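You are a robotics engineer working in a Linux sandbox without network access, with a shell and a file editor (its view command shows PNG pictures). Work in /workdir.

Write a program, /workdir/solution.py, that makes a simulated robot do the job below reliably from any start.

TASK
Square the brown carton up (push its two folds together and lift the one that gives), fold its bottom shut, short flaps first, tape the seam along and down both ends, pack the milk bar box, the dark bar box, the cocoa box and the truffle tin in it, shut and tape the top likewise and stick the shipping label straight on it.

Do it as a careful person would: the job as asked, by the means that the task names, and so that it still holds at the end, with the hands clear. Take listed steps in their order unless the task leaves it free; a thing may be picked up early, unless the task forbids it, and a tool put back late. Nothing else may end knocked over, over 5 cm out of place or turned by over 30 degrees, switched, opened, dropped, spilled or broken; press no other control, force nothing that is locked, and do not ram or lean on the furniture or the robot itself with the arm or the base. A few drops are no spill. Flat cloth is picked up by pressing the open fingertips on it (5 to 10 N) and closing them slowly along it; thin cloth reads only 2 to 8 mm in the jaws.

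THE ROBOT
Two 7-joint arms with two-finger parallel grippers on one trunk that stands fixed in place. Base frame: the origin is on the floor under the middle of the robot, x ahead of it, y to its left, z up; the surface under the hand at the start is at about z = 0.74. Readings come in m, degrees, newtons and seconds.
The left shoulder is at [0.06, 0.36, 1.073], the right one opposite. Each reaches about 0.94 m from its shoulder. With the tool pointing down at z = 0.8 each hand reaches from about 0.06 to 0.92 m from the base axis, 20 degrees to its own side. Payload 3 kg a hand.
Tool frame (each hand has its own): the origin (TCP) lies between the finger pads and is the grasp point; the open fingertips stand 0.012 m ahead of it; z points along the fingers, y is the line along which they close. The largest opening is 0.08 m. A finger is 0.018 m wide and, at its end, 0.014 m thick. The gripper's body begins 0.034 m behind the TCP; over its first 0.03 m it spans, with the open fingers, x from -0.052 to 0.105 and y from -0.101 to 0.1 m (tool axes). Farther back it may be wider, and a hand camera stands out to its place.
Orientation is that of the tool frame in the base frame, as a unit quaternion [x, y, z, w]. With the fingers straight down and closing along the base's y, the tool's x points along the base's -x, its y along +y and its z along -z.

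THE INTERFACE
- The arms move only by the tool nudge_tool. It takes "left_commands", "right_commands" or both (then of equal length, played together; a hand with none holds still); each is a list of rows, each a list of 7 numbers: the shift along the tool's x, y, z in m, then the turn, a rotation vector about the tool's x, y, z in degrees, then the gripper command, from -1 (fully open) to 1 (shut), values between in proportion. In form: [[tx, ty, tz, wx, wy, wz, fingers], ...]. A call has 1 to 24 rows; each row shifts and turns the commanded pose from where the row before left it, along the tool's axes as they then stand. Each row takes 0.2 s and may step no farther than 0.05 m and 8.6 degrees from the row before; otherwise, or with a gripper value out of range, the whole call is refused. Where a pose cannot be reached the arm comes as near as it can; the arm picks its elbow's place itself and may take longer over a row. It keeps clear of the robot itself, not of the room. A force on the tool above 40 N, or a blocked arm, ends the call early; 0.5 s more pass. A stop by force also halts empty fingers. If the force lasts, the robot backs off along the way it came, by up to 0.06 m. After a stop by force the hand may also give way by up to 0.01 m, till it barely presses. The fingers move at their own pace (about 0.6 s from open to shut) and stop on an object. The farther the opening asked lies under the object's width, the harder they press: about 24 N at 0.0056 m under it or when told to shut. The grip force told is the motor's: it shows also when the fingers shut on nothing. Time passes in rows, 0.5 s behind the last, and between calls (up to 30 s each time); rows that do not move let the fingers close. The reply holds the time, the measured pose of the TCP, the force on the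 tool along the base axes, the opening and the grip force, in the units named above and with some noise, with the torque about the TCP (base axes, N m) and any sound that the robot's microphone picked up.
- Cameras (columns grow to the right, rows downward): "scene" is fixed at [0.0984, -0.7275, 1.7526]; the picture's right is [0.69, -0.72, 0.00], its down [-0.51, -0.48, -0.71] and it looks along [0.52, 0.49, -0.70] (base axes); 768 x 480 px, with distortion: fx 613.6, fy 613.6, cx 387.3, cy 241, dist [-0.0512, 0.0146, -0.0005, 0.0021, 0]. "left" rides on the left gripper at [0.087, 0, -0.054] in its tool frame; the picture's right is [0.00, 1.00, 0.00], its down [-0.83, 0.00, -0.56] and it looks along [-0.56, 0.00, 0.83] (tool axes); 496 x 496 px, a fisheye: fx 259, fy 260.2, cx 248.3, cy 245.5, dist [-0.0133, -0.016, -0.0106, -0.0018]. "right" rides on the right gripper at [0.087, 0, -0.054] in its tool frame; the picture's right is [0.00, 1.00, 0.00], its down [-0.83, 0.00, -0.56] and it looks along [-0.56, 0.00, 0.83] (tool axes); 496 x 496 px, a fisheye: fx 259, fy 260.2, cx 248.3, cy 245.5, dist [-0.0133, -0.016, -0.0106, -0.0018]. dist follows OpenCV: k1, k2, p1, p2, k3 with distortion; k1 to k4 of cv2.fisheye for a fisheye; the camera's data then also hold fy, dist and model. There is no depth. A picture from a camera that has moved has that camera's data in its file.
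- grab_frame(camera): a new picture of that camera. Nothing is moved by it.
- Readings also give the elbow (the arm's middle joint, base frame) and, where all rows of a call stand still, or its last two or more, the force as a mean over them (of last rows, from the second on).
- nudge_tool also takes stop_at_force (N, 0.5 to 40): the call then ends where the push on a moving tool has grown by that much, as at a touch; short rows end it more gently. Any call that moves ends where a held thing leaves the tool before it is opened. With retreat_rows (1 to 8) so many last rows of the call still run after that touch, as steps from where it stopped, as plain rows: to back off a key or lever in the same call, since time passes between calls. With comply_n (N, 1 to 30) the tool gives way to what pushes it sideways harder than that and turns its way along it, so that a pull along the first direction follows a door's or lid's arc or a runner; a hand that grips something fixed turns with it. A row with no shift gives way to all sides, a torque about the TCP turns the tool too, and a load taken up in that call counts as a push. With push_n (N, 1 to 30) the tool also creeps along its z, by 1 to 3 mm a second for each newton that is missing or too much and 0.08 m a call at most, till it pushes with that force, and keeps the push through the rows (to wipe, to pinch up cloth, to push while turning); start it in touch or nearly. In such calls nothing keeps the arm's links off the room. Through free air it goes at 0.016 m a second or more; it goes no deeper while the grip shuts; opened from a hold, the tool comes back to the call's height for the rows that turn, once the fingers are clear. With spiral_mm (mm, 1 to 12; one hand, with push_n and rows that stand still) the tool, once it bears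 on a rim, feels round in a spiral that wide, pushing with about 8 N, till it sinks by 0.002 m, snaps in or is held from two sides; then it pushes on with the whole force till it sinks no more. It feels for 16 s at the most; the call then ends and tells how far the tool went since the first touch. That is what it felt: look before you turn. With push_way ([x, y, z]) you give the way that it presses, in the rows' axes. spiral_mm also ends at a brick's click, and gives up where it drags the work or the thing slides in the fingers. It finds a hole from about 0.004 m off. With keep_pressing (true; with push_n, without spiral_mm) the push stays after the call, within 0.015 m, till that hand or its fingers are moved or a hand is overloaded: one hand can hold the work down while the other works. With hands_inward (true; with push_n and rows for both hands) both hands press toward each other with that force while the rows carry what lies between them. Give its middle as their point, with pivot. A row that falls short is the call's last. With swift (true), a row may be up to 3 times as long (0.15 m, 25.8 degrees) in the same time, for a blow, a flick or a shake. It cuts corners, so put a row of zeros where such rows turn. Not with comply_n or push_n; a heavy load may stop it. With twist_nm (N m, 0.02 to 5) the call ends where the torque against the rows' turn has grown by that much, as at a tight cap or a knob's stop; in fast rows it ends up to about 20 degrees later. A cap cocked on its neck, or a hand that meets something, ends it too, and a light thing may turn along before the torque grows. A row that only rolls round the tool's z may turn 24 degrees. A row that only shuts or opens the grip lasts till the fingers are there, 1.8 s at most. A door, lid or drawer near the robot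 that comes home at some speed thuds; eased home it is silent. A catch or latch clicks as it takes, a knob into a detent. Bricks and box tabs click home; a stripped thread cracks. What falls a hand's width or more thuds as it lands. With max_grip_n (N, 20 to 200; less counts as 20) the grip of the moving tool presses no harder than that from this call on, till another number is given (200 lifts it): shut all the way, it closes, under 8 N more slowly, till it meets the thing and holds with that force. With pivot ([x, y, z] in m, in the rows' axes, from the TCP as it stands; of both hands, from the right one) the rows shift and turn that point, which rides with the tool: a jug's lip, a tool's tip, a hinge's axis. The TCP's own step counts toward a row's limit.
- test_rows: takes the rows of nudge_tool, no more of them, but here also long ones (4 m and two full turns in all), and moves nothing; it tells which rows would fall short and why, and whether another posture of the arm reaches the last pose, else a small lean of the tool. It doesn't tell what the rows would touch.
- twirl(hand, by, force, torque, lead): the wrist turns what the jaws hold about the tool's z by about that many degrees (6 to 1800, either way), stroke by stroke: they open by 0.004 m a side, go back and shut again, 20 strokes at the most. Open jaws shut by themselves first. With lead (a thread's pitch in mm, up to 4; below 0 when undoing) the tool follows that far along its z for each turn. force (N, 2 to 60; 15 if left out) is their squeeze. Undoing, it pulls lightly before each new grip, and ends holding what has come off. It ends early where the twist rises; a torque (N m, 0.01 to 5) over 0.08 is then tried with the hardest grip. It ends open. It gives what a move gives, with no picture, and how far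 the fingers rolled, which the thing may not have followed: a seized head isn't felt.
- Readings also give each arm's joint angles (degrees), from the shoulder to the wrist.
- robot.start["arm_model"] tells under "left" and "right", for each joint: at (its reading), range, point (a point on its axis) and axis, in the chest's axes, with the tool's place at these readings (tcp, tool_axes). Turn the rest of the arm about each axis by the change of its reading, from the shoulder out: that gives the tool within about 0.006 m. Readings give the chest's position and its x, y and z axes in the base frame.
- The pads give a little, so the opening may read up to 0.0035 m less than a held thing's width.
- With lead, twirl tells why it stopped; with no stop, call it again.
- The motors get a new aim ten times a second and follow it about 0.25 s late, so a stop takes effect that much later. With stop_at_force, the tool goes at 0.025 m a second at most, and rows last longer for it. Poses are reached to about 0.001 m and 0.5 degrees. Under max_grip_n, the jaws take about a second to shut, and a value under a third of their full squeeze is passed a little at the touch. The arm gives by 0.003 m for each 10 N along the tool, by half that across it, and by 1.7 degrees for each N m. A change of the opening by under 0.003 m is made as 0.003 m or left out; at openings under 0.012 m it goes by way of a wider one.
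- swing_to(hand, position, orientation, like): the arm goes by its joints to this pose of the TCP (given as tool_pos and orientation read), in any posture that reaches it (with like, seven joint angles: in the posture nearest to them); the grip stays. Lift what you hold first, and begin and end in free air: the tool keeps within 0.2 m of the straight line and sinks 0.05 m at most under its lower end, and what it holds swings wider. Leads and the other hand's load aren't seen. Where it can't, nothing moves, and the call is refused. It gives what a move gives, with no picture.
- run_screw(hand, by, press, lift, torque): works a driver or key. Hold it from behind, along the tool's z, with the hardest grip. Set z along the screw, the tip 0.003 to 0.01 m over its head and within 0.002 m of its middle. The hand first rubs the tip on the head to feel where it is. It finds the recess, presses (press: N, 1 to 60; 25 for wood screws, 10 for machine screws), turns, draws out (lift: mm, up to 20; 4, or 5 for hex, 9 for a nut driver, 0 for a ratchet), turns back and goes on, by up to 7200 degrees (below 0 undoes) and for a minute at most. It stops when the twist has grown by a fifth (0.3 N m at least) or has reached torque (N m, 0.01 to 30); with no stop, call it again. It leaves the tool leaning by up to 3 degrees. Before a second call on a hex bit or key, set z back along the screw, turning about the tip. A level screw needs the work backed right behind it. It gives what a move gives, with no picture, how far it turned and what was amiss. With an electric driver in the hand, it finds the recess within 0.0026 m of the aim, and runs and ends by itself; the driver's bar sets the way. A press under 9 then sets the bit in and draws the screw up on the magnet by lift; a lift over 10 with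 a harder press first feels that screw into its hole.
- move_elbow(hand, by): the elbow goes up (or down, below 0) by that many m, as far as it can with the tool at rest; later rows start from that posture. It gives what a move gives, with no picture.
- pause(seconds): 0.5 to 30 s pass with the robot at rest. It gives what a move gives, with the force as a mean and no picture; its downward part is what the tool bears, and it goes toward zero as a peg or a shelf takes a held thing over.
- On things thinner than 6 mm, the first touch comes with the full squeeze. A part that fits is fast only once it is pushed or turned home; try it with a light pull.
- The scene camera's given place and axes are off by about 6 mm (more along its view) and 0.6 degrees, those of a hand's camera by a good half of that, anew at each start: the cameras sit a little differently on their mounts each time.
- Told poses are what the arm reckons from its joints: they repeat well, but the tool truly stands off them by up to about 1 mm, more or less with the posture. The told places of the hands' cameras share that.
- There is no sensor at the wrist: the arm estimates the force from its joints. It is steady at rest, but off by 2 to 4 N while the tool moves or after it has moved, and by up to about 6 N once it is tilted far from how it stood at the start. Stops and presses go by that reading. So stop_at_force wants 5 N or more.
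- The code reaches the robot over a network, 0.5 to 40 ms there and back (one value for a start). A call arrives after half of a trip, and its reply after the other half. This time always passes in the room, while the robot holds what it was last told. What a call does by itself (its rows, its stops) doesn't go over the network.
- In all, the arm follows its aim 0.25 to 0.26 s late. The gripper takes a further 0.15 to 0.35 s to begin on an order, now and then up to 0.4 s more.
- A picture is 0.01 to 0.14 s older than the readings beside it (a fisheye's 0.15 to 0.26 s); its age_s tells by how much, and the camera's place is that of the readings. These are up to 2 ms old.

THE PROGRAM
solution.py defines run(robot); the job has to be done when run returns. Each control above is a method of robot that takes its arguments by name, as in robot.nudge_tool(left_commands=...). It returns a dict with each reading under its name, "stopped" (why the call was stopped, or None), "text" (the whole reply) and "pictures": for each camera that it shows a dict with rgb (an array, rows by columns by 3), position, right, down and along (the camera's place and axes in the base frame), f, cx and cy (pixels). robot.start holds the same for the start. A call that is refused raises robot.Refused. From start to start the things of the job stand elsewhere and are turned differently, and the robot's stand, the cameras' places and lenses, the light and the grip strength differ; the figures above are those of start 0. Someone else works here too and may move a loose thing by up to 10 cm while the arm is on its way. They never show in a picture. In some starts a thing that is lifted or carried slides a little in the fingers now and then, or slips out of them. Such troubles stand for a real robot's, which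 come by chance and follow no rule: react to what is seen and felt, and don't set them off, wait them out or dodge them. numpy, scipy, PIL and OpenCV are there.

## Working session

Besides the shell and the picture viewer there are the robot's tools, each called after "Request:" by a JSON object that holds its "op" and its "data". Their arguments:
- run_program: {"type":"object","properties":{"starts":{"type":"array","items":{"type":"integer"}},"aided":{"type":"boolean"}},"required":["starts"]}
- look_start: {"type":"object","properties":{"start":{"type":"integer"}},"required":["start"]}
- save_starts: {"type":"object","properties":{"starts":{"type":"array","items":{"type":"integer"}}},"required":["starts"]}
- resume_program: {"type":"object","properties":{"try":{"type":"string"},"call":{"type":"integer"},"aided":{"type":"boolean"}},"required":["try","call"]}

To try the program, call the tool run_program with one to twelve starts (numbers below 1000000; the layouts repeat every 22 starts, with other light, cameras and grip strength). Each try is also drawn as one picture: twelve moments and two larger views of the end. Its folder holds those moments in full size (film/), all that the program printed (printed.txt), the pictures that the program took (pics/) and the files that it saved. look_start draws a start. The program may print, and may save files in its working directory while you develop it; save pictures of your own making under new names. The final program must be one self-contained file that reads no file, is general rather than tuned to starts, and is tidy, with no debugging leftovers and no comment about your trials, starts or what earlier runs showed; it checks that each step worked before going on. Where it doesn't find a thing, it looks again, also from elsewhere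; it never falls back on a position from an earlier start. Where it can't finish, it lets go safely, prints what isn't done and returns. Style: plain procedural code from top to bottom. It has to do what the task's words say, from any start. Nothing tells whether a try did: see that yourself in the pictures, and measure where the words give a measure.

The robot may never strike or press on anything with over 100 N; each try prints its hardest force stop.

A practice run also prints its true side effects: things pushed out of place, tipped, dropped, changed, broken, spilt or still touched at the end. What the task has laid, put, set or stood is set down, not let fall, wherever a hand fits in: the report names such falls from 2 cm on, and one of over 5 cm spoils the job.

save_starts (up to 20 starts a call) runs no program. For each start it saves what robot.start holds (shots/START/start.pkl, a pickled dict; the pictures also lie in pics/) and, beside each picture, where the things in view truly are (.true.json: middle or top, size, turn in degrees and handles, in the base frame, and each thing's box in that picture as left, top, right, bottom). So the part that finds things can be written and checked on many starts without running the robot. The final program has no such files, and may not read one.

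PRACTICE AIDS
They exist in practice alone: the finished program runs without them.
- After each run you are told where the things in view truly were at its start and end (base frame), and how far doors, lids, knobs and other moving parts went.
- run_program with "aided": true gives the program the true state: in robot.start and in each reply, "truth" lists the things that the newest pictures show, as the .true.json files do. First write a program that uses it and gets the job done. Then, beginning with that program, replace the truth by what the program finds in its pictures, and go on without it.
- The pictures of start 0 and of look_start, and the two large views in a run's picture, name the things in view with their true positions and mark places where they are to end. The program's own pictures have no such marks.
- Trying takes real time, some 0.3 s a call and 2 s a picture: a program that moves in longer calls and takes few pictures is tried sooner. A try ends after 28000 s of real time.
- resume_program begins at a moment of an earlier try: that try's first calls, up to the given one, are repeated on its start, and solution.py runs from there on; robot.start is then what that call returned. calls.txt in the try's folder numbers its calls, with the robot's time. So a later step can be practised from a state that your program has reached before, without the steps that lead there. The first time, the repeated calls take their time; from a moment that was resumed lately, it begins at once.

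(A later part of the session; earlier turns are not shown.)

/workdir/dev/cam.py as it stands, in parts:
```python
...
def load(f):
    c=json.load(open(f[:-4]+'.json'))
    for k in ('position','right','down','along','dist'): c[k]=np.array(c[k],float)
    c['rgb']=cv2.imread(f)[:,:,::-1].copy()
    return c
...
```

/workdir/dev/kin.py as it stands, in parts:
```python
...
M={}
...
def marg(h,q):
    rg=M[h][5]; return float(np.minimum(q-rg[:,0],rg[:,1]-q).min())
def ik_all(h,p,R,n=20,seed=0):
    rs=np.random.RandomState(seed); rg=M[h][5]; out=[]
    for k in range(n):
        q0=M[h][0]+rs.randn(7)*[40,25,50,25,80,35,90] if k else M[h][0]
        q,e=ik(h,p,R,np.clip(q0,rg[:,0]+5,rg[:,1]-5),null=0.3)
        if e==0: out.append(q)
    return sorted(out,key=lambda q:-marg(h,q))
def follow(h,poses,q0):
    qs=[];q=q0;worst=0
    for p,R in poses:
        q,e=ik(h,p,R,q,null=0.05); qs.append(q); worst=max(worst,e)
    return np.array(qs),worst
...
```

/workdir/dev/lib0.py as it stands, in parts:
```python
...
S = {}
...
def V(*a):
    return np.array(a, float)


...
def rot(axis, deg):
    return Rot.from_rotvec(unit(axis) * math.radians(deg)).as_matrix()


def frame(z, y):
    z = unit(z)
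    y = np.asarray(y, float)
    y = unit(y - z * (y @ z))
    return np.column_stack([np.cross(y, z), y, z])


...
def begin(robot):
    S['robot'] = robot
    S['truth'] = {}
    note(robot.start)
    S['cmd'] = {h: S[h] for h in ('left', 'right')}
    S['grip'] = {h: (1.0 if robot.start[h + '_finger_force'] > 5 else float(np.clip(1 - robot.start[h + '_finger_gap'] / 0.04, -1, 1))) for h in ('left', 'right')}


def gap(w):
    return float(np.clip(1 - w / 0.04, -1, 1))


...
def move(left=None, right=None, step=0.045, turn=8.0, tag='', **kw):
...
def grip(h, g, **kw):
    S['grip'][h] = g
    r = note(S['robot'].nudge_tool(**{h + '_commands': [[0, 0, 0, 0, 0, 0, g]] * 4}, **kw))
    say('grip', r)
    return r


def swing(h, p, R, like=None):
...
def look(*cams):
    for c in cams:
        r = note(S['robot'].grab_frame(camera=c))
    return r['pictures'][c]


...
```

```bash
cd /workdir; ls; ls dev runs; cat dev/lib0.py; cat dev/e8.py
```

```text
dev
pics
runs
shots
solution.py
start0
tools_show.py
dev:
cam.py
e1.py
e2.py
e3.py
e4.py
e5.py
e6.py
e7.py
e8.py
kin.py
lib0.py
mont.py

runs:
002_start0
003_start11
004_start6
005_start11
006_start8
007_start8
008_start8
009_start8
010_start8
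011_start8
import math
import numpy as np
import cv2
from scipy.spatial.transform import Rotation as Rot

S = {}
DOWN = np.array([[-1.0, 0, 0], [0, 1, 0], [0, 0, -1]])
X, Y, Z = np.eye(3)
np.set_printoptions(precision=4, suppress=True, linewidth=160)


def V(*a):
    return np.array(a, float)


def unit(v):
    v = np.asarray(v, float)
    return v / np.linalg.norm(v)


def rot(axis, deg):
    return Rot.from_rotvec(unit(axis) * math.radians(deg)).as_matrix()


def frame(z, y):
    z = unit(z)
    y = np.asarray(y, float)
    y = unit(y - z * (y @ z))
    return np.column_stack([np.cross(y, z), y, z])


def note(r):
    for h in ('left', 'right'):
        if h + '_tool_pos' in r:
            S['last'] = r
            S[h] = (np.array(r[h + '_tool_pos']), Rot.from_quat(r[h + '_orientation']).as_matrix())
    for t in r.get('truth', []) or []:
        S['truth'][t['name']] = t
    if r.get('truth'):
        S['fresh'] = [t['name'] for t in r['truth']]
    return r


def begin(robot):
    S['robot'] = robot
    S['truth'] = {}
    note(robot.start)
    S['cmd'] = {h: S[h] for h in ('left', 'right')}
    S['grip'] = {h: (1.0 if robot.start[h + '_finger_force'] > 5 else float(np.clip(1 - robot.start[h + '_finger_gap'] / 0.04, -1, 1))) for h in ('left', 'right')}


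def gap(w):
    return float(np.clip(1 - w / 0.04, -1, 1))


def path_rows(p, R, way, g, step=0.045, turn=8.0):
    rows = []
    for w in way:
        p1, R1 = np.asarray(w[0], float), w[1]
        if len(w) > 2:
            g = w[2]
        rv = Rot.from_matrix(R.T @ R1).as_rotvec()
        n = max(1, math.ceil(np.linalg.norm(p1 - p) / step), math.ceil(math.degrees(np.linalg.norm(rv)) / turn))
        d = (p1 - p) / n
        for i in range(n):
            rows.append([*map(float, R.T @ d), *map(float, np.degrees(rv / n)), float(g)])
            R = R @ Rot.from_rotvec(rv / n).as_matrix()
        p = p1
    return rows, g


def say(tag, r=None):
    r = r or S['last']
    o = '%s t=%.1f' % (tag, r['time_s'])
    for h in ('left', 'right'):
        o += ' | %s %s F%s gap %.4f/%.0f' % (h[0], np.round(r[h + '_tool_pos'], 4), np.round(r[h + '_force'], 1), r[h + '_finger_gap'], r[h + '_finger_force'])
    print(o)
    for l in r['text'].split('\n'):
        if not l.startswith(('time_s', 'left_', 'right_', 'chest', 'left joints allow', 'right joints allow')):
            print('    >>', l[:150])


def sync(*hs):
    for h in hs or ('left', 'right'):
        S['cmd'][h] = S[h]


def move(left=None, right=None, step=0.045, turn=8.0, tag='', **kw):
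    rows = {}
    for h, way in (('left', left), ('right', right)):
        if way is not None:
            rows[h], S['grip'][h] = path_rows(*S['cmd'][h], way, S['grip'][h], step, turn)
            S['cmd'][h] = (np.asarray(way[-1][0], float), way[-1][1])
    n = max(len(r) for r in rows.values())
    for h in rows:
        rows[h] += [[0, 0, 0, 0, 0, 0, rows[h][-1][6]]] * (n - len(rows[h]))
    for i in range(0, n, 24):
        r = note(S['robot'].nudge_tool(**{h + '_commands': rows[h][i:i + 24] for h in rows}, **kw))
        bad = r['stopped'] or 'out of reach' in r['text']
        if tag is not None or bad:
            say(tag, r)
        if bad:
            sync(*rows)
            break
    return r


def grip(h, g, **kw):
    S['grip'][h] = g
    r = note(S['robot'].nudge_tool(**{h + '_commands': [[0, 0, 0, 0, 0, 0, g]] * 4}, **kw))
    say('grip', r)
    return r


def swing(h, p, R, like=None):
    kw = {} if like is None else {'like': [float(a) for a in like]}
    r = note(S['robot'].swing_to(hand=h, position=[float(a) for a in p], orientation=[float(a) for a in Rot.from_matrix(R).as_quat()], **kw))
    say('swing', r)
    S['cmd'][h] = (np.asarray(p, float), R)
    print('    q', r[h + '_joint angles'])
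    return r


def look(*cams):
    for c in cams:
        r = note(S['robot'].grab_frame(camera=c))
    return r['pictures'][c]


def angles(tag=''):
    fresh = S.get('fresh', [])
    print(tag, 'ANG', ' '.join('%s=%.0f' % (''.join(w[0] for w in n.split()[2:]).upper() if 'back' not in n else 'K' + ''.join(w[0] for w in n.split()[3:]).upper(), t['now']) for n, t in sorted(S['truth'].items()) if 'now' in t and n in fresh),
          [(S['truth'][n]['centre'], S['truth'][n]['yaw'], S['truth'][n]['tilt']) for n in ('brown carton', 'red tape gun') if n in fresh])


def cam_pose(target, along, dist, y):
    along = unit(along)
    F = frame(along, y)
    C = np.column_stack([np.cross([0, 1, 0], unit([-0.56, 0, 0.83])), [0, 1, 0], unit([-0.56, 0, 0.83])])
    R = F @ C.T
    return np.asarray(target) - along * dist - R @ V(0.087, 0, -0.054), R

def run(robot):
    begin(robot)
    T = S['truth']['brown carton']
    c = V(*T['centre']); c[2] = 0.74
    yaw = T['yaw'] + 90
    def L(c, yaw, y, z, t=0):
        G = rot(Z, yaw); R = rot(G[:, 0], -t) @ frame(-Z, G[:, 0]); return c + G[:, 1] * y + Z * z - R @ V(-0.009, 0, 0.012), R
    def Rr(c, yaw, y, z, t=0):
        G = rot(Z, yaw); R = rot(G[:, 0], t) @ frame(-Z, -G[:, 0]); return c + G[:, 1] * y + Z * z - R @ V(-0.009, 0, 0.012), R
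    move(left=[L(c, yaw, 0.12, 0.08)], right=[Rr(c, yaw, -0.27, 0.08)], tag=None)
    move(left=[L(c, yaw, 0.122, 0.001), L(c, yaw, 0.110, 0.001)], right=[Rr(c, yaw, -0.272, 0.001), Rr(c, yaw, -0.2605, 0.001)], step=0.02, tag='in')
    c1 = V(0.66, -0.25, 0.74)
    ks = np.linspace(0, 1, 12)[1:]
    move(left=[L(c + (c1 - c) * k, yaw * (1 - k), 0.110, 0.001) for k in ks], right=[Rr(c + (c1 - c) * k, yaw * (1 - k), -0.2605, 0.001) for k in ks], tag='carry')
    c, yaw = c1, 0
    look('scene'); angles()
    RR = S['cmd']['right'][1]
    way = [float(a) for a in RR.T @ Y]
    for F, dz, n in ((15, 0, 4), (28, 0, 6), (28, 0.012, 10), (18, 0.02, 10), (10, 0.02, 10)):
        d = RR.T @ Z * dz / n
        note(robot.nudge_tool(right_commands=[[*map(float, d), 0, 0, 0, -1]] * n, push_n=F, push_way=way))
        say('push')
    look('scene'); angles()
    p, R = S['right']
    S['cmd']['right'] = (p + Y * 0.003, RR)
    def arc(a, below, off=0.0):
        a = math.radians(a)
        return Rr(c, 0, -0.11 - 0.15 * math.cos(a) - 0.0035 * math.sin(a) - off, 0.007 + 0.15 * math.sin(a) - below)
    move(right=[arc(a, 0.012) for a in np.linspace(24, 45, 7)[1:]], tag='45')
    look('scene'); angles()
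    move(left=[L(c, 0, 0.112, 0.001 + 0.018 * math.sin(math.radians(t)), t) for t in np.linspace(0, 30, 5)[1:]], tag='tilt')
    look('scene'); angles()
    move(right=[arc(a, 0.012 + 0.01 * (a - 45) / 35) for a in np.linspace(45, 80, 10)[1:]], tag='80')
    look('scene'); angles()
    move(right=[arc(80, 0.04)], step=0.004, tag='sink')
    move(right=[arc(80, 0.052)], step=0.004, tag='sink')
    look('scene'); angles()
    move(left=[L(c, 0, 0.16, 0.05, 30), L(c, 0, 0.25, 0.2, 0)], tag='away')
    a0 = 80
    for a1 in (110, 120, 130):
        move(right=[arc(a, 0.052) for a in np.linspace(a0, a1, 12)[1:]], tag='over')
        look('scene'); angles()
        move(right=[arc(a, 0.052) for a in np.linspace(a1, a1 - 22, 6)[1:]] + [arc(a1 - 22, 0.035), arc(a1 - 45, 0.03, 0.01)], tag='back')
        look('scene'); angles()
        a0 = S['truth']['brown carton left wall']['now']
        if a0 > 86:
            break
        if a0 < 75:
            break
        move(right=[arc(a0, 0.03), arc(a0, 0.052)], step=0.005, tag='again')
```

View /workdir/start0/pics/000_scene.png

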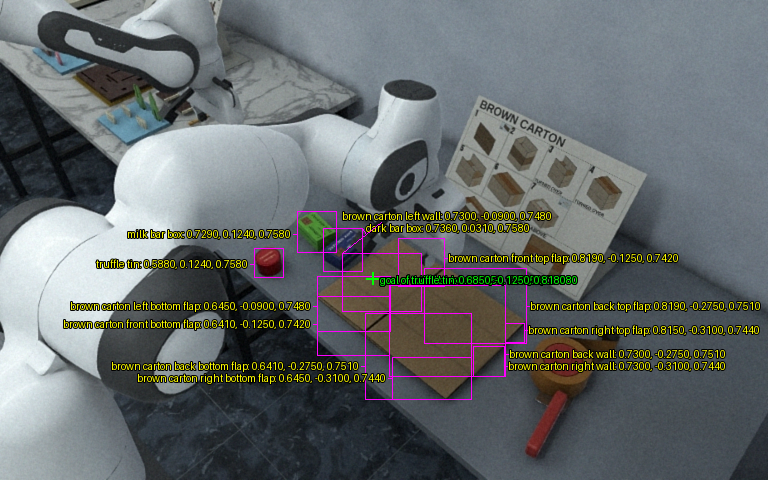

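```bash
cd /workdir; python3 -c "
import json
d=json.load(open('shots/8/pics/000_scene.true.json'))
for t in (d if isinstance(d,list) else d.get('things',d)): print({k:v for k,v in t.items() if k!='box'})
" | cut -c1-330; cat runs/011_start8/calls.txt | cut -c1-120; cat dev/kin.py | head -70
```

```text
{'name': 'brown carton', 'centre': [0.664, -0.25, 0.742], 'size': [0.22, 0.101, 0.004], 'yaw': -61.0, 'tilt': 0, 'foot_top_z': [0.74, 0.743]}
{'name': 'milk bar box', 'centre': [0.599, 0.072, 0.758], 'size': [0.09, 0.052, 0.036], 'yaw': -100.0, 'tilt': 0, 'foot_top_z': [0.74, 0.776]}
{'name': 'brown carton inside', 'top': [0.625, -0.271, 0.818], 'size': [0.208, 0.138], 'yaw': -61.0}
{'name': 'dark bar box', 'centre': [0.808, 0.117, 0.758], 'size': [0.09, 0.052, 0.036], 'yaw': 159.0, 'tilt': 0, 'foot_top_z': [0.74, 0.776]}
{'name': 'cocoa box', 'centre': [0.691, 0.033, 0.758], 'size': [0.09, 0.052, 0.036], 'yaw': -112.0, 'tilt': 0, 'foot_top_z': [0.74, 0.776]}
{'name': 'truffle tin', 'centre': [0.793, -0.021, 0.758], 'size': [0.057, 0.057, 0.037], 'yaw': -18.0, 'tilt': 0, 'foot_top_z': [0.74, 0.777]}
{'name': 'shipping label', 'centre': [0.91, -0.05, 0.815], 'size': [0.076, 0.114, 0.0], 'yaw': -101.0, 'tilt': 0, 'foot_top_z': [0.814, 0.816]}
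{'name': 'brown carton left bottom flap', 'centre': [0.572, -0.26, 0.748], 'handles': [[0.558, -0.296, 0.749]], 'moves': 'turns', 'axis': [0.49, -0.87, 0.03], 'pivot': [0.606, -0.242, 0.748], 'now': 0.0, 'shut_open': [90.0, 0.0]}
{'name': 'brown carton front bottom flap', 'centre': [0.586, -0.293, 0.742], 'handles': [[0.543, -0.276, 0.742]], 'moves': 'turns', 'axis': [-0.49, 0.87, 0.0], 'pivot': [0.619, -0.274, 0.742], 'now': 0.0, 'shut_open': [90.0, 0.0]}
{'name': 'brown carton left wall', 'centre': [0.647, -0.219, 0.748], 'moves': 'turns', 'axis': [-0.87, -0.49, 0.0], 'pivot': [0.683, -0.284, 0.749], 'now': 2.0, 'shut_open': [90.0, 0.0]}
{'name': 'brown carton left top flap', 'centre': [0.721, -0.178, 0.748], 'handles': [[0.747, -0.163, 0.748]], 'moves': 'turns', 'axis': [-0.49, 0.87, -0.03], 'pivot': [0.687, -0.196, 0.748], 'now': 0.0, 'shut_open': [90.0, 0.0]}
{'name': 'brown carton front top flap', 'centre': [0.741, -0.206, 0.742], 'handles': [[0.767, -0.192, 0.742]], 'moves': 'turns', 'axis': [0.49, -0.87, 0.0], 'pivot': [0.708, -0.225, 0.742], 'now': 0.0, 'shut_open': [90.0, 0.0]}
{'name': 'brown carton back bottom flap', 'centre': [0.659, -0.424, 0.751], 'handles': [[0.65, -0.469, 0.751]], 'moves': 'turns', 'axis': [0.49, -0.87, 0.0], 'pivot': [0.692, -0.405, 0.751], 'now': 0.0, 'shut_open': [90.0, 0.0]}
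{'name': 'brown carton back wall', 'centre': [0.737, -0.381, 0.751], 'moves': 'turns', 'axis': [-0.87, -0.49, 0.0], 'pivot': [0.79, -0.477, 0.749], 'now': 178.0, 'shut_open': [90.0, 0.0]}
{'name': 'brown carton right bottom flap', 'centre': [0.68, -0.453, 0.744], 'handles': [[0.642, -0.446, 0.744]], 'moves': 'turns', 'axis': [-0.49, 0.87, -0.03], 'pivot': [0.713, -0.434, 0.744], 'now': -0.0, 'shut_open': [90.0, 0.0]}
{'name': 'brown carton right wall', 'centre': [0.754, -0.411, 0.744], 'moves': 'turns', 'axis': [-0.87, -0.49, 0.0], 'pivot': [0.717, -0.346, 0.743], 'now': 2.0, 'shut_open': [90.0, 0.0]}
1 3.7 s nudge_tool
2 5.3 s nudge_tool
3 8.2 s nudge_tool
4 8.2 s grab_frame
5 9.5 s nudge_tool
6 11.2 s nudge_tool
7 13.8 s nudge_tool
8 16.3 s nudge_tool
9 18.8 s nudge_tool
10 18.8 s grab_frame
11 20.6 s nudge_tool
12 20.6 s grab_frame
13 21.9 s nudge_tool
14 21.9 s grab_frame
15 24.3 s nudge_tool
16 24.3 s grab_frame
17 25.8 s nudge_tool
18 27.1 s nudge_tool
19 27.2 s grab_frame
20 29.1 s nudge_tool
21 31.8 s nudge_tool
22 31.8 s grab_frame
23 33.9 s nudge_tool
24 33.9 s grab_frame
import pickle, numpy as np, math
from scipy.spatial.transform import Rotation as Rot
AM = pickle.load(open('/workdir/shots/0/start.pkl','rb'))['arm_model']
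CH = np.array([0,0,1.073])
def rv(a,t):
    K=np.array([[0,-a[2],a[1]],[a[2],0,-a[0]],[-a[1],a[0],0]])
    return np.eye(3)+math.sin(t)*K+(1-math.cos(t))*K@K
M={}
for h in AM:
    m=AM[h]; ax=np.array(m['axis']); ax/=np.linalg.norm(ax,axis=1)[:,None]
    M[h]=(np.array(m['at']),np.array(m['point']),ax,np.array(m['tcp']),Rot.from_matrix(np.array(m['tool_axes']).T).as_matrix(),np.array(m['range']))
def fk(h,q):
    at,pt,ax,tcp,ta,rg=M[h]
    R=np.eye(3); t=np.zeros(3); P=[];A=[]
    for i in range(7):
        P.append(R@pt[i]+t+CH); A.append(R@ax[i])
        Ri=rv(ax[i],math.radians(q[i]-at[i]))
        t=t+R@(pt[i]-Ri@pt[i]); R=R@Ri
    return R@tcp+t+CH,R@ta,np.array(P),np.array(A)
def ik(h,p,R,q0,it=80,margin=3,null=0.0):
    rg=M[h][5]; q=np.array(q0,float); lo,hi=rg[:,0]+margin,rg[:,1]-margin
    for k in range(it):
        pp,RR,P,A=fk(h,q)
        e=np.r_[p-pp,0.3*Rot.from_matrix(R@RR.T).as_rotvec()]
        if np.linalg.norm(e)<2e-4 and (null==0 or k>20): return q,0.0
        J=np.vstack([np.cross(A,pp-P).T,0.3*A.T])
        free=np.ones(7,bool)
        for _ in range(3):
            Jf=J*free
            Ji=Jf.T@np.linalg.inv(Jf@Jf.T+2e-4*np.eye(6))
            dq=Ji@e
            if null and k<20:
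                z=-(q-(lo+hi)/2)/(hi-lo)*2; z=np.sign(z)*np.abs(z)**3*null
                dq+=(np.eye(7)-Ji@Jf)@(z*free)
            dq=np.degrees(dq); s=np.abs(dq).max()
            if s>12: dq*=12/s
            bad=((q+dq<lo)&(q<=lo+1e-6))|((q+dq>hi)&(q>=hi-1e-6))
            if not (bad&free).any(): break
            free&=~bad
        q=np.clip(q+dq,lo,hi)
    return q,float(np.linalg.norm(e))
def marg(h,q):
    rg=M[h][5]; return float(np.minimum(q-rg[:,0],rg[:,1]-q).min())
def ik_all(h,p,R,n=20,seed=0):
    rs=np.random.RandomState(seed); rg=M[h][5]; out=[]
    for k in range(n):
        q0=M[h][0]+rs.randn(7)*[40,25,50,25,80,35,90] if k else M[h][0]
        q,e=ik(h,p,R,np.clip(q0,rg[:,0]+5,rg[:,1]-5),null=0.3)
        if e==0: out.append(q)
    return sorted(out,key=lambda q:-marg(h,q))
def follow(h,poses,q0):
    qs=[];q=q0;worst=0
    for p,R in poses:
        q,e=ik(h,p,R,q,null=0.05); qs.append(q); worst=max(worst,e)
    return np.array(qs),worst
if __name__=='__main__':
    np.set_printoptions(precision=3,suppress=True)
    print(fk('right',[11.8, 51.0, -24.0, 76.7, -2.6, 53.7, 88.2])[0], '[0.7988, -0.4809, 0.8752]')
    print(fk('left',[17.6, 56.6, 2.7, 58.1, -7.1, 55.1, 22.5])[0], '[0.8337, 0.1002, 0.9051]')
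```

View /workdir/runs/011_start8/film.png

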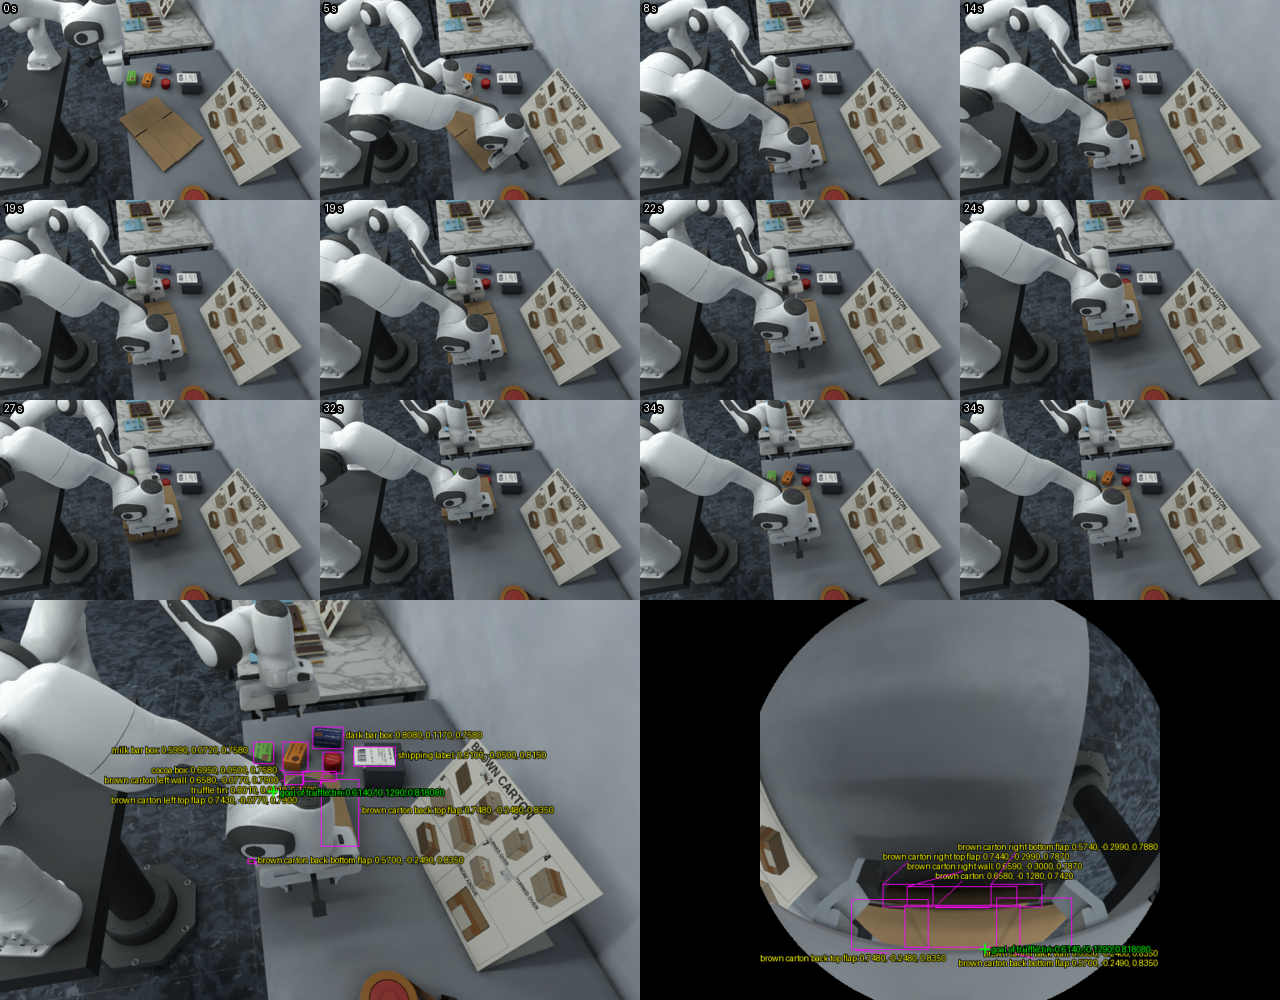

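```bash
cd /workdir/dev; cat > k1.py <<'E'
from lib0 import *
from kin import *
print(M['right'][5].tolist())
def hand_in_gun(g, cam_nose, xg=-0.045):
    s,c=math.sin(math.radians(g)),math.cos(math.radians(g))
    return V(xg,-0.016,0), frame(V(s,0,-c), -Y if cam_nose else Y)
def gun_pose(roller,s,e):
    e=math.radians(e); gx=-(math.cos(e)*s+math.sin(e)*Z); gy=-math.sin(e)*s+math.cos(e)*Z
    G=np.column_stack([gx,gy,np.cross(gx,gy)]); return roller-G@V(.1415,-.0505,0),G
def interp(a,b,n=8):
    rv=Rot.from_matrix(a[1].T@b[1]).as_rotvec()
    return [(a[0]+(b[0]-a[0])*k/n,a[1]@Rot.from_rotvec(rv*k/n).as_matrix()) for k in range(1,n+1)]
for cam_nose in (1,0):
  for g in (24,45):
    hp,hR=hand_in_gun(g,cam_nose)
    H=lambda o,G:(o+G@hp,G@hR)
    for sy in (180,160,135):
      s=rot(Z,sy)@X
      c=V(.68,-.22,0)
      res=[]
      for top in (.925,.855):
        P=[H(V(.78,-.58,.769),np.eye(3)),H(V(.74,-.55,1.0),np.eye(3))]
        P+=[H(*gun_pose(c-s*.13+Z*(top+.05),s,90)),H(*gun_pose(c-s*.125+Z*(top-.05),s,100)),H(*gun_pose(c-s*.12+Z*(top+.012),s,85)),H(*gun_pose(c+s*.11+Z*(top+.012),s,35)),H(*gun_pose(c+s*.125+Z*(top-.05),s,30)),H(*gun_pose(c+s*.125+Z*(top-.05),s,70))]
        path=[P[0]]
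        for a,b in zip(P,P[1:]): path+=interp(a,b)
        best=None
        for q in ik_all('right',*P[0],n=8)[:3]:
            qs,w=follow('right',path,q)
            m=min(marg('right',x) for x in qs)
            if best is None or (w,-m)<best[:2]: best=(w,-m,qs)
        res.append('w%.3f m%.0f'%(best[0],-best[1]))
      print(cam_nose,g,sy,res,np.round(best[2][[0,24,48]]).astype(int).tolist())
E
python3 k1.py
```

```text
[[-164.0, 164.0], [-99.0, 99.0], [-164.0, 164.0], [6.0, 174.0], [-164.0, 164.0], [-33.0, 179.0], [-209.0, 119.0]]
1 24 180 ['w0.417 m3', 'w0.019 m3'] [[-58, 62, 39, 96, -63, 20, -164], [-15, 85, 66, 23, 0, 86, -83], [-105, 77, 82, 171, 40, 4, -198]]
1 24 160 ['w0.000 m3', 'w0.004 m3'] [[-58, 62, 39, 96, -63, 20, -164], [-29, 58, 39, 68, 41, 57, -94], [-51, -33, 87, 169, 161, 75, -206]]
1 24 135 ['w0.013 m3', 'w0.111 m3'] [[-58, 62, 39, 96, -63, 20, -164], [-49, 49, 55, 98, 55, 25, -102], [-64, -22, 99, 145, 161, 41, -206]]
1 45 180 ['w0.036 m3', 'w0.030 m3'] [[-61, 68, 39, 87, -123, 0, -112], [-10, 78, 47, 22, 0, 89, -80], [-56, -35, 74, 171, 136, 74, -206]]
1 45 160 ['w0.000 m4', 'w0.031 m3'] [[-61, 68, 39, 87, -123, 0, -112], [-23, 58, 35, 59, 18, 64, -77], [-26, -96, 108, 164, 161, 45, -129]]
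1 45 135 ['w0.000 m3', 'w0.010 m3'] [[-61, 68, 39, 87, -123, 0, -112], [-42, 44, 47, 94, 20, 32, -67], [119, 61, -62, 148, 37, -30, -22]]
0 24 180 ['w0.417 m3', 'w0.019 m8'] [[-19, 49, 2, 99, 34, 11, -50], [-15, 85, 66, 22, 0, 86, 97], [-30, -4, 25, 166, 102, 75, -44]]
0 24 160 ['w0.000 m7', 'w0.000 m8'] [[-19, 49, 2, 99, 34, 11, -50], [-7, 52, 1, 66, 71, 71, 78], [9, -5, 14, 166, 152, 63, -52]]
0 24 135 ['w0.013 m3', 'w0.042 m3'] [[-27, 49, 9, 101, 15, 8, -37], [-21, 35, 17, 96, 83, 44, 69], [-42, -96, 104, 139, 161, 25, 56]]
0 45 180 ['w0.035 m3', 'w0.030 m3'] [[-21, 51, 6, 92, 118, 11, -134], [-10, 78, 47, 22, 0, 89, 100], [33, -16, -26, 171, 130, 48, -54]]
0 45 160 ['w0.000 m3', 'w0.031 m3'] [[-49, 59, 30, 107, -8, -19, -33], [1, 54, -9, 56, 56, 74, 92], [-26, -96, 108, 164, 161, 45, 51]]
0 45 135 ['w0.012 m3', 'w0.000 m13'] [[-21, 51, 6, 92, 118, 11, -134], [16, 38, -29, 89, 75, 57, 90], [131, 84, -71, 129, 146, 3, 62]]
```

```bash
cd /workdir/dev; cat >> lib0.py <<'E'


def hand_in_gun(g=24, xg=-0.045, zg=0.0):
    s, c = math.sin(math.radians(g)), math.cos(math.radians(g))
    return V(xg, -0.016, zg), frame(V(s, 0, -c), -Y)


def gun_pose(roller, s, e):
    e = math.radians(e)
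    gx = -(math.cos(e) * s + math.sin(e) * Z)
    gy = -math.sin(e) * s + math.cos(e) * Z
    G = np.column_stack([gx, gy, np.cross(gx, gy)])
    return roller - G @ V(.1415, -.0505, 0), G


def FT(h, tag=''):
    r = S['last']
    print(tag, 't=%.1f' % r['time_s'], h, np.round(r[h + '_tool_pos'], 4), 'F', np.round(r[h + '_force'], 1), 'T', np.round(r[h + '_wrist_torque'], 2), 'gap %.4f' % r[h + '_finger_gap'], np.round(r[h + '_joint angles']).astype(int).tolist(), r['stopped'] or '')
E
cat > e9.py <<'E'

def run(robot):
    begin(robot)
    look('right')
    T = S['truth']['red tape gun']
    print(T)
    o, G = V(*T['centre']), rot(Z, T['yaw'])
    print(G[:, 0])
    if G[0, 0] < 0: G = rot(Z, 180) @ G
    hp, hR = hand_in_gun()
    H = lambda o, G: (o + G @ hp, G @ hR)
    p, R = H(o, G)
    swing('right', p + Z * 0.12, R, like=[-20, 50, 5, 95, -20, 30, -170])
    move(right=[(p - R[:, 2] * 0.06, R, gap(0.06)), (p, R)], step=0.02, tag='down')
    grip('right', 1)
    move(right=[(p + Z * 0.15, R)], step=0.02, tag='lift')
    FT('right')
    look('scene', 'right'); print(S['truth']['red tape gun'])
    s = rot(Z, 170) @ X
    a = V(0.76, -0.36, 0.753 + 0.012)
    move(right=[H(*gun_pose(a + Z * 0.1, s, 70))], tag='upright')
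    FT('right')
    c = V(*S['truth']['brown carton']['centre'])
    RL = frame(-Z, X)
    move(left=[(V(0.66, -0.17, 0.85), RL)], tag=None)
    move(left=[(V(0.66, -0.17, 0.775), RL)], tag=None)
    move(left=[(V(0.66, -0.17, 0.75), RL)], stop_at_force=8, tag='press')
    look('scene', 'left', 'right'); print(S['truth']['red tape gun'])
E
cat lib0.py e9.py > ../solution.py; python3 - <<'E'
import json,glob
for s in (8,11):
  for f in glob.glob('/workdir/shots/%d/pics/*right.true.json'%s):
    d=json.load(open(f))
    for t in (d if isinstance(d,list) else d.get('things',d)):
        if 'gun' in t['name']: print(s,t)
E
```

```text
11 {'name': 'red tape gun', 'centre': [0.819, -0.595, 0.769], 'size': [0.307, 0.125, 0.058], 'yaw': -14.0, 'tilt': 0, 'foot_top_z': [0.74, 0.798], 'handles': [[0.725, -0.59, 0.769]], 'box': [77, 233, 149, 354]}
```

```bash
cd /workdir/dev; python3 - <<'E'
import json,glob
for s in range(20):
  seen={}
  for f in sorted(glob.glob('/workdir/shots/%d/pics/*.true.json'%s)):
    d=json.load(open(f))
    for t in (d if isinstance(d,list) else d.get('things',d)):
        seen[t['name']]=t
  f=lambda n:('%.2f %.2f %4.0f'%(*seen[n]['centre'][:2],seen[n]['yaw'])) if n in seen else '-'
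  print(s,'|',' | '.join(f(n) for n in ('brown carton','red tape gun','shipping label','milk bar box','dark bar box','cocoa box','truffle tin')))
E
```

```text
0 | - | - | 0.88 0.10  -90 | 0.73 0.12   82 | 0.74 0.03 -175 | 0.75 0.29   -2 | 0.59 0.12  180
1 | 0.73 -0.22 -109 | - | 0.83 0.07  -92 | 0.63 0.01   97 | 0.61 0.12  171 | 0.63 0.20  -17 | 0.75 0.24  -70
2 | 0.70 -0.08  -69 | - | 0.92 0.20  -74 | 0.67 0.14   91 | 0.77 0.09    7 | 0.79 0.19  140 | 0.66 0.30  135
3 | 0.74 -0.21  -83 | - | 0.87 0.14  -94 | 0.61 0.02   29 | 0.75 -0.01   20 | 0.72 0.10 -116 | 0.61 0.19   12
4 | 0.69 -0.07  -80 | - | 0.93 0.17  -89 | 0.61 0.12   86 | 0.79 0.14  -97 | 0.83 0.31 -117 | 0.64 0.27  -91
5 | - | - | 0.88 0.00  -90 | 0.63 0.06 -120 | 0.71 -0.07  175 | 0.75 0.18  120 | 0.60 0.17 -159
6 | 0.73 -0.14  -97 | 0.76 -0.47    3 | 0.89 0.11 -103 | 0.61 0.10   65 | 0.75 0.10  -97 | 0.74 0.20    2 | 0.60 0.22  -46
7 | 0.66 -0.05  -94 | - | 0.89 0.07  -84 | 0.66 0.13  174 | 0.64 0.29  138 | 0.78 0.17  -86 | 0.91 0.22   83
8 | 0.66 -0.25  -61 | - | 0.91 -0.05 -101 | 0.60 0.07 -100 | 0.81 0.12  159 | 0.69 0.03 -112 | 0.79 -0.02  -18
9 | 0.71 -0.14  -67 | - | 0.93 0.18 -101 | 0.67 0.10 -146 | 0.81 0.07   86 | 0.74 0.30   69 | 0.75 0.21   90
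10 | 0.67 -0.28  -73 | - | 0.85 -0.04  -99 | 0.64 -0.05   84 | 0.62 0.05  -14 | 0.67 0.18 -142 | 0.87 0.09  -27
11 | 0.72 -0.20  -84 | 0.82 -0.59  -14 | 0.91 0.05  -90 | 0.61 0.03  110 | 0.73 0.03  166 | 0.71 0.19  106 | 0.61 0.16  -12
12 | 0.73 -0.16  -94 | - | 0.88 0.10  -90 | 0.64 0.05  100 | 0.76 0.07  165 | 0.84 0.23  -38 | 0.71 0.23  -72
13 | - | - | 0.88 0.07 -121 | 0.67 0.01 -111 | 0.76 0.04  103 | 0.75 0.25  126 | 0.64 0.16   87
14 | 0.67 -0.28  -57 | - | 0.86 0.01 -106 | 0.68 -0.03  -86 | 0.76 0.00   98 | 0.82 0.20   51 | 0.68 0.14  -85
15 | 0.73 -0.25 -105 | - | 0.86 -0.00  -89 | 0.61 -0.05  168 | 0.63 0.10   88 | 0.76 0.15   29 | 0.75 0.04  132
16 | 0.67 -0.18  -88 | - | 0.90 0.04 -104 | 0.63 0.06  135 | 0.76 0.00 -165 | 0.86 0.21 -155 | 0.71 0.26   69
17 | 0.75 -0.18 -103 | - | 0.88 0.06  -92 | 0.63 0.05  130 | 0.76 0.00  101 | 0.76 0.17  -64 | 0.64 0.23   41
18 | 0.76 -0.19 -103 | - | 0.90 0.05 -100 | 0.75 0.14   15 | 0.68 0.03   62 | 0.76 0.27  162 | 0.60 0.14   -7
19 | 0.73 -0.17  -90 | - | 0.88 0.05  -90 | 0.60 0.05  -75 | 0.69 0.23  -33 | 0.80 0.17  -68 | 0.71 0.04   24
```

```bash
cd /workdir/dev; sed -i 's/a = V(0.76, -0.36, 0.753 + 0.012)/a = V(0.80, -0.34, 0.753 + 0.012)/; s/V(0.66, -0.17, /V(0.72, -0.15, /g' e9.py; cat lib0.py e9.py > ../solution.py
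```

```text
(no output)
```

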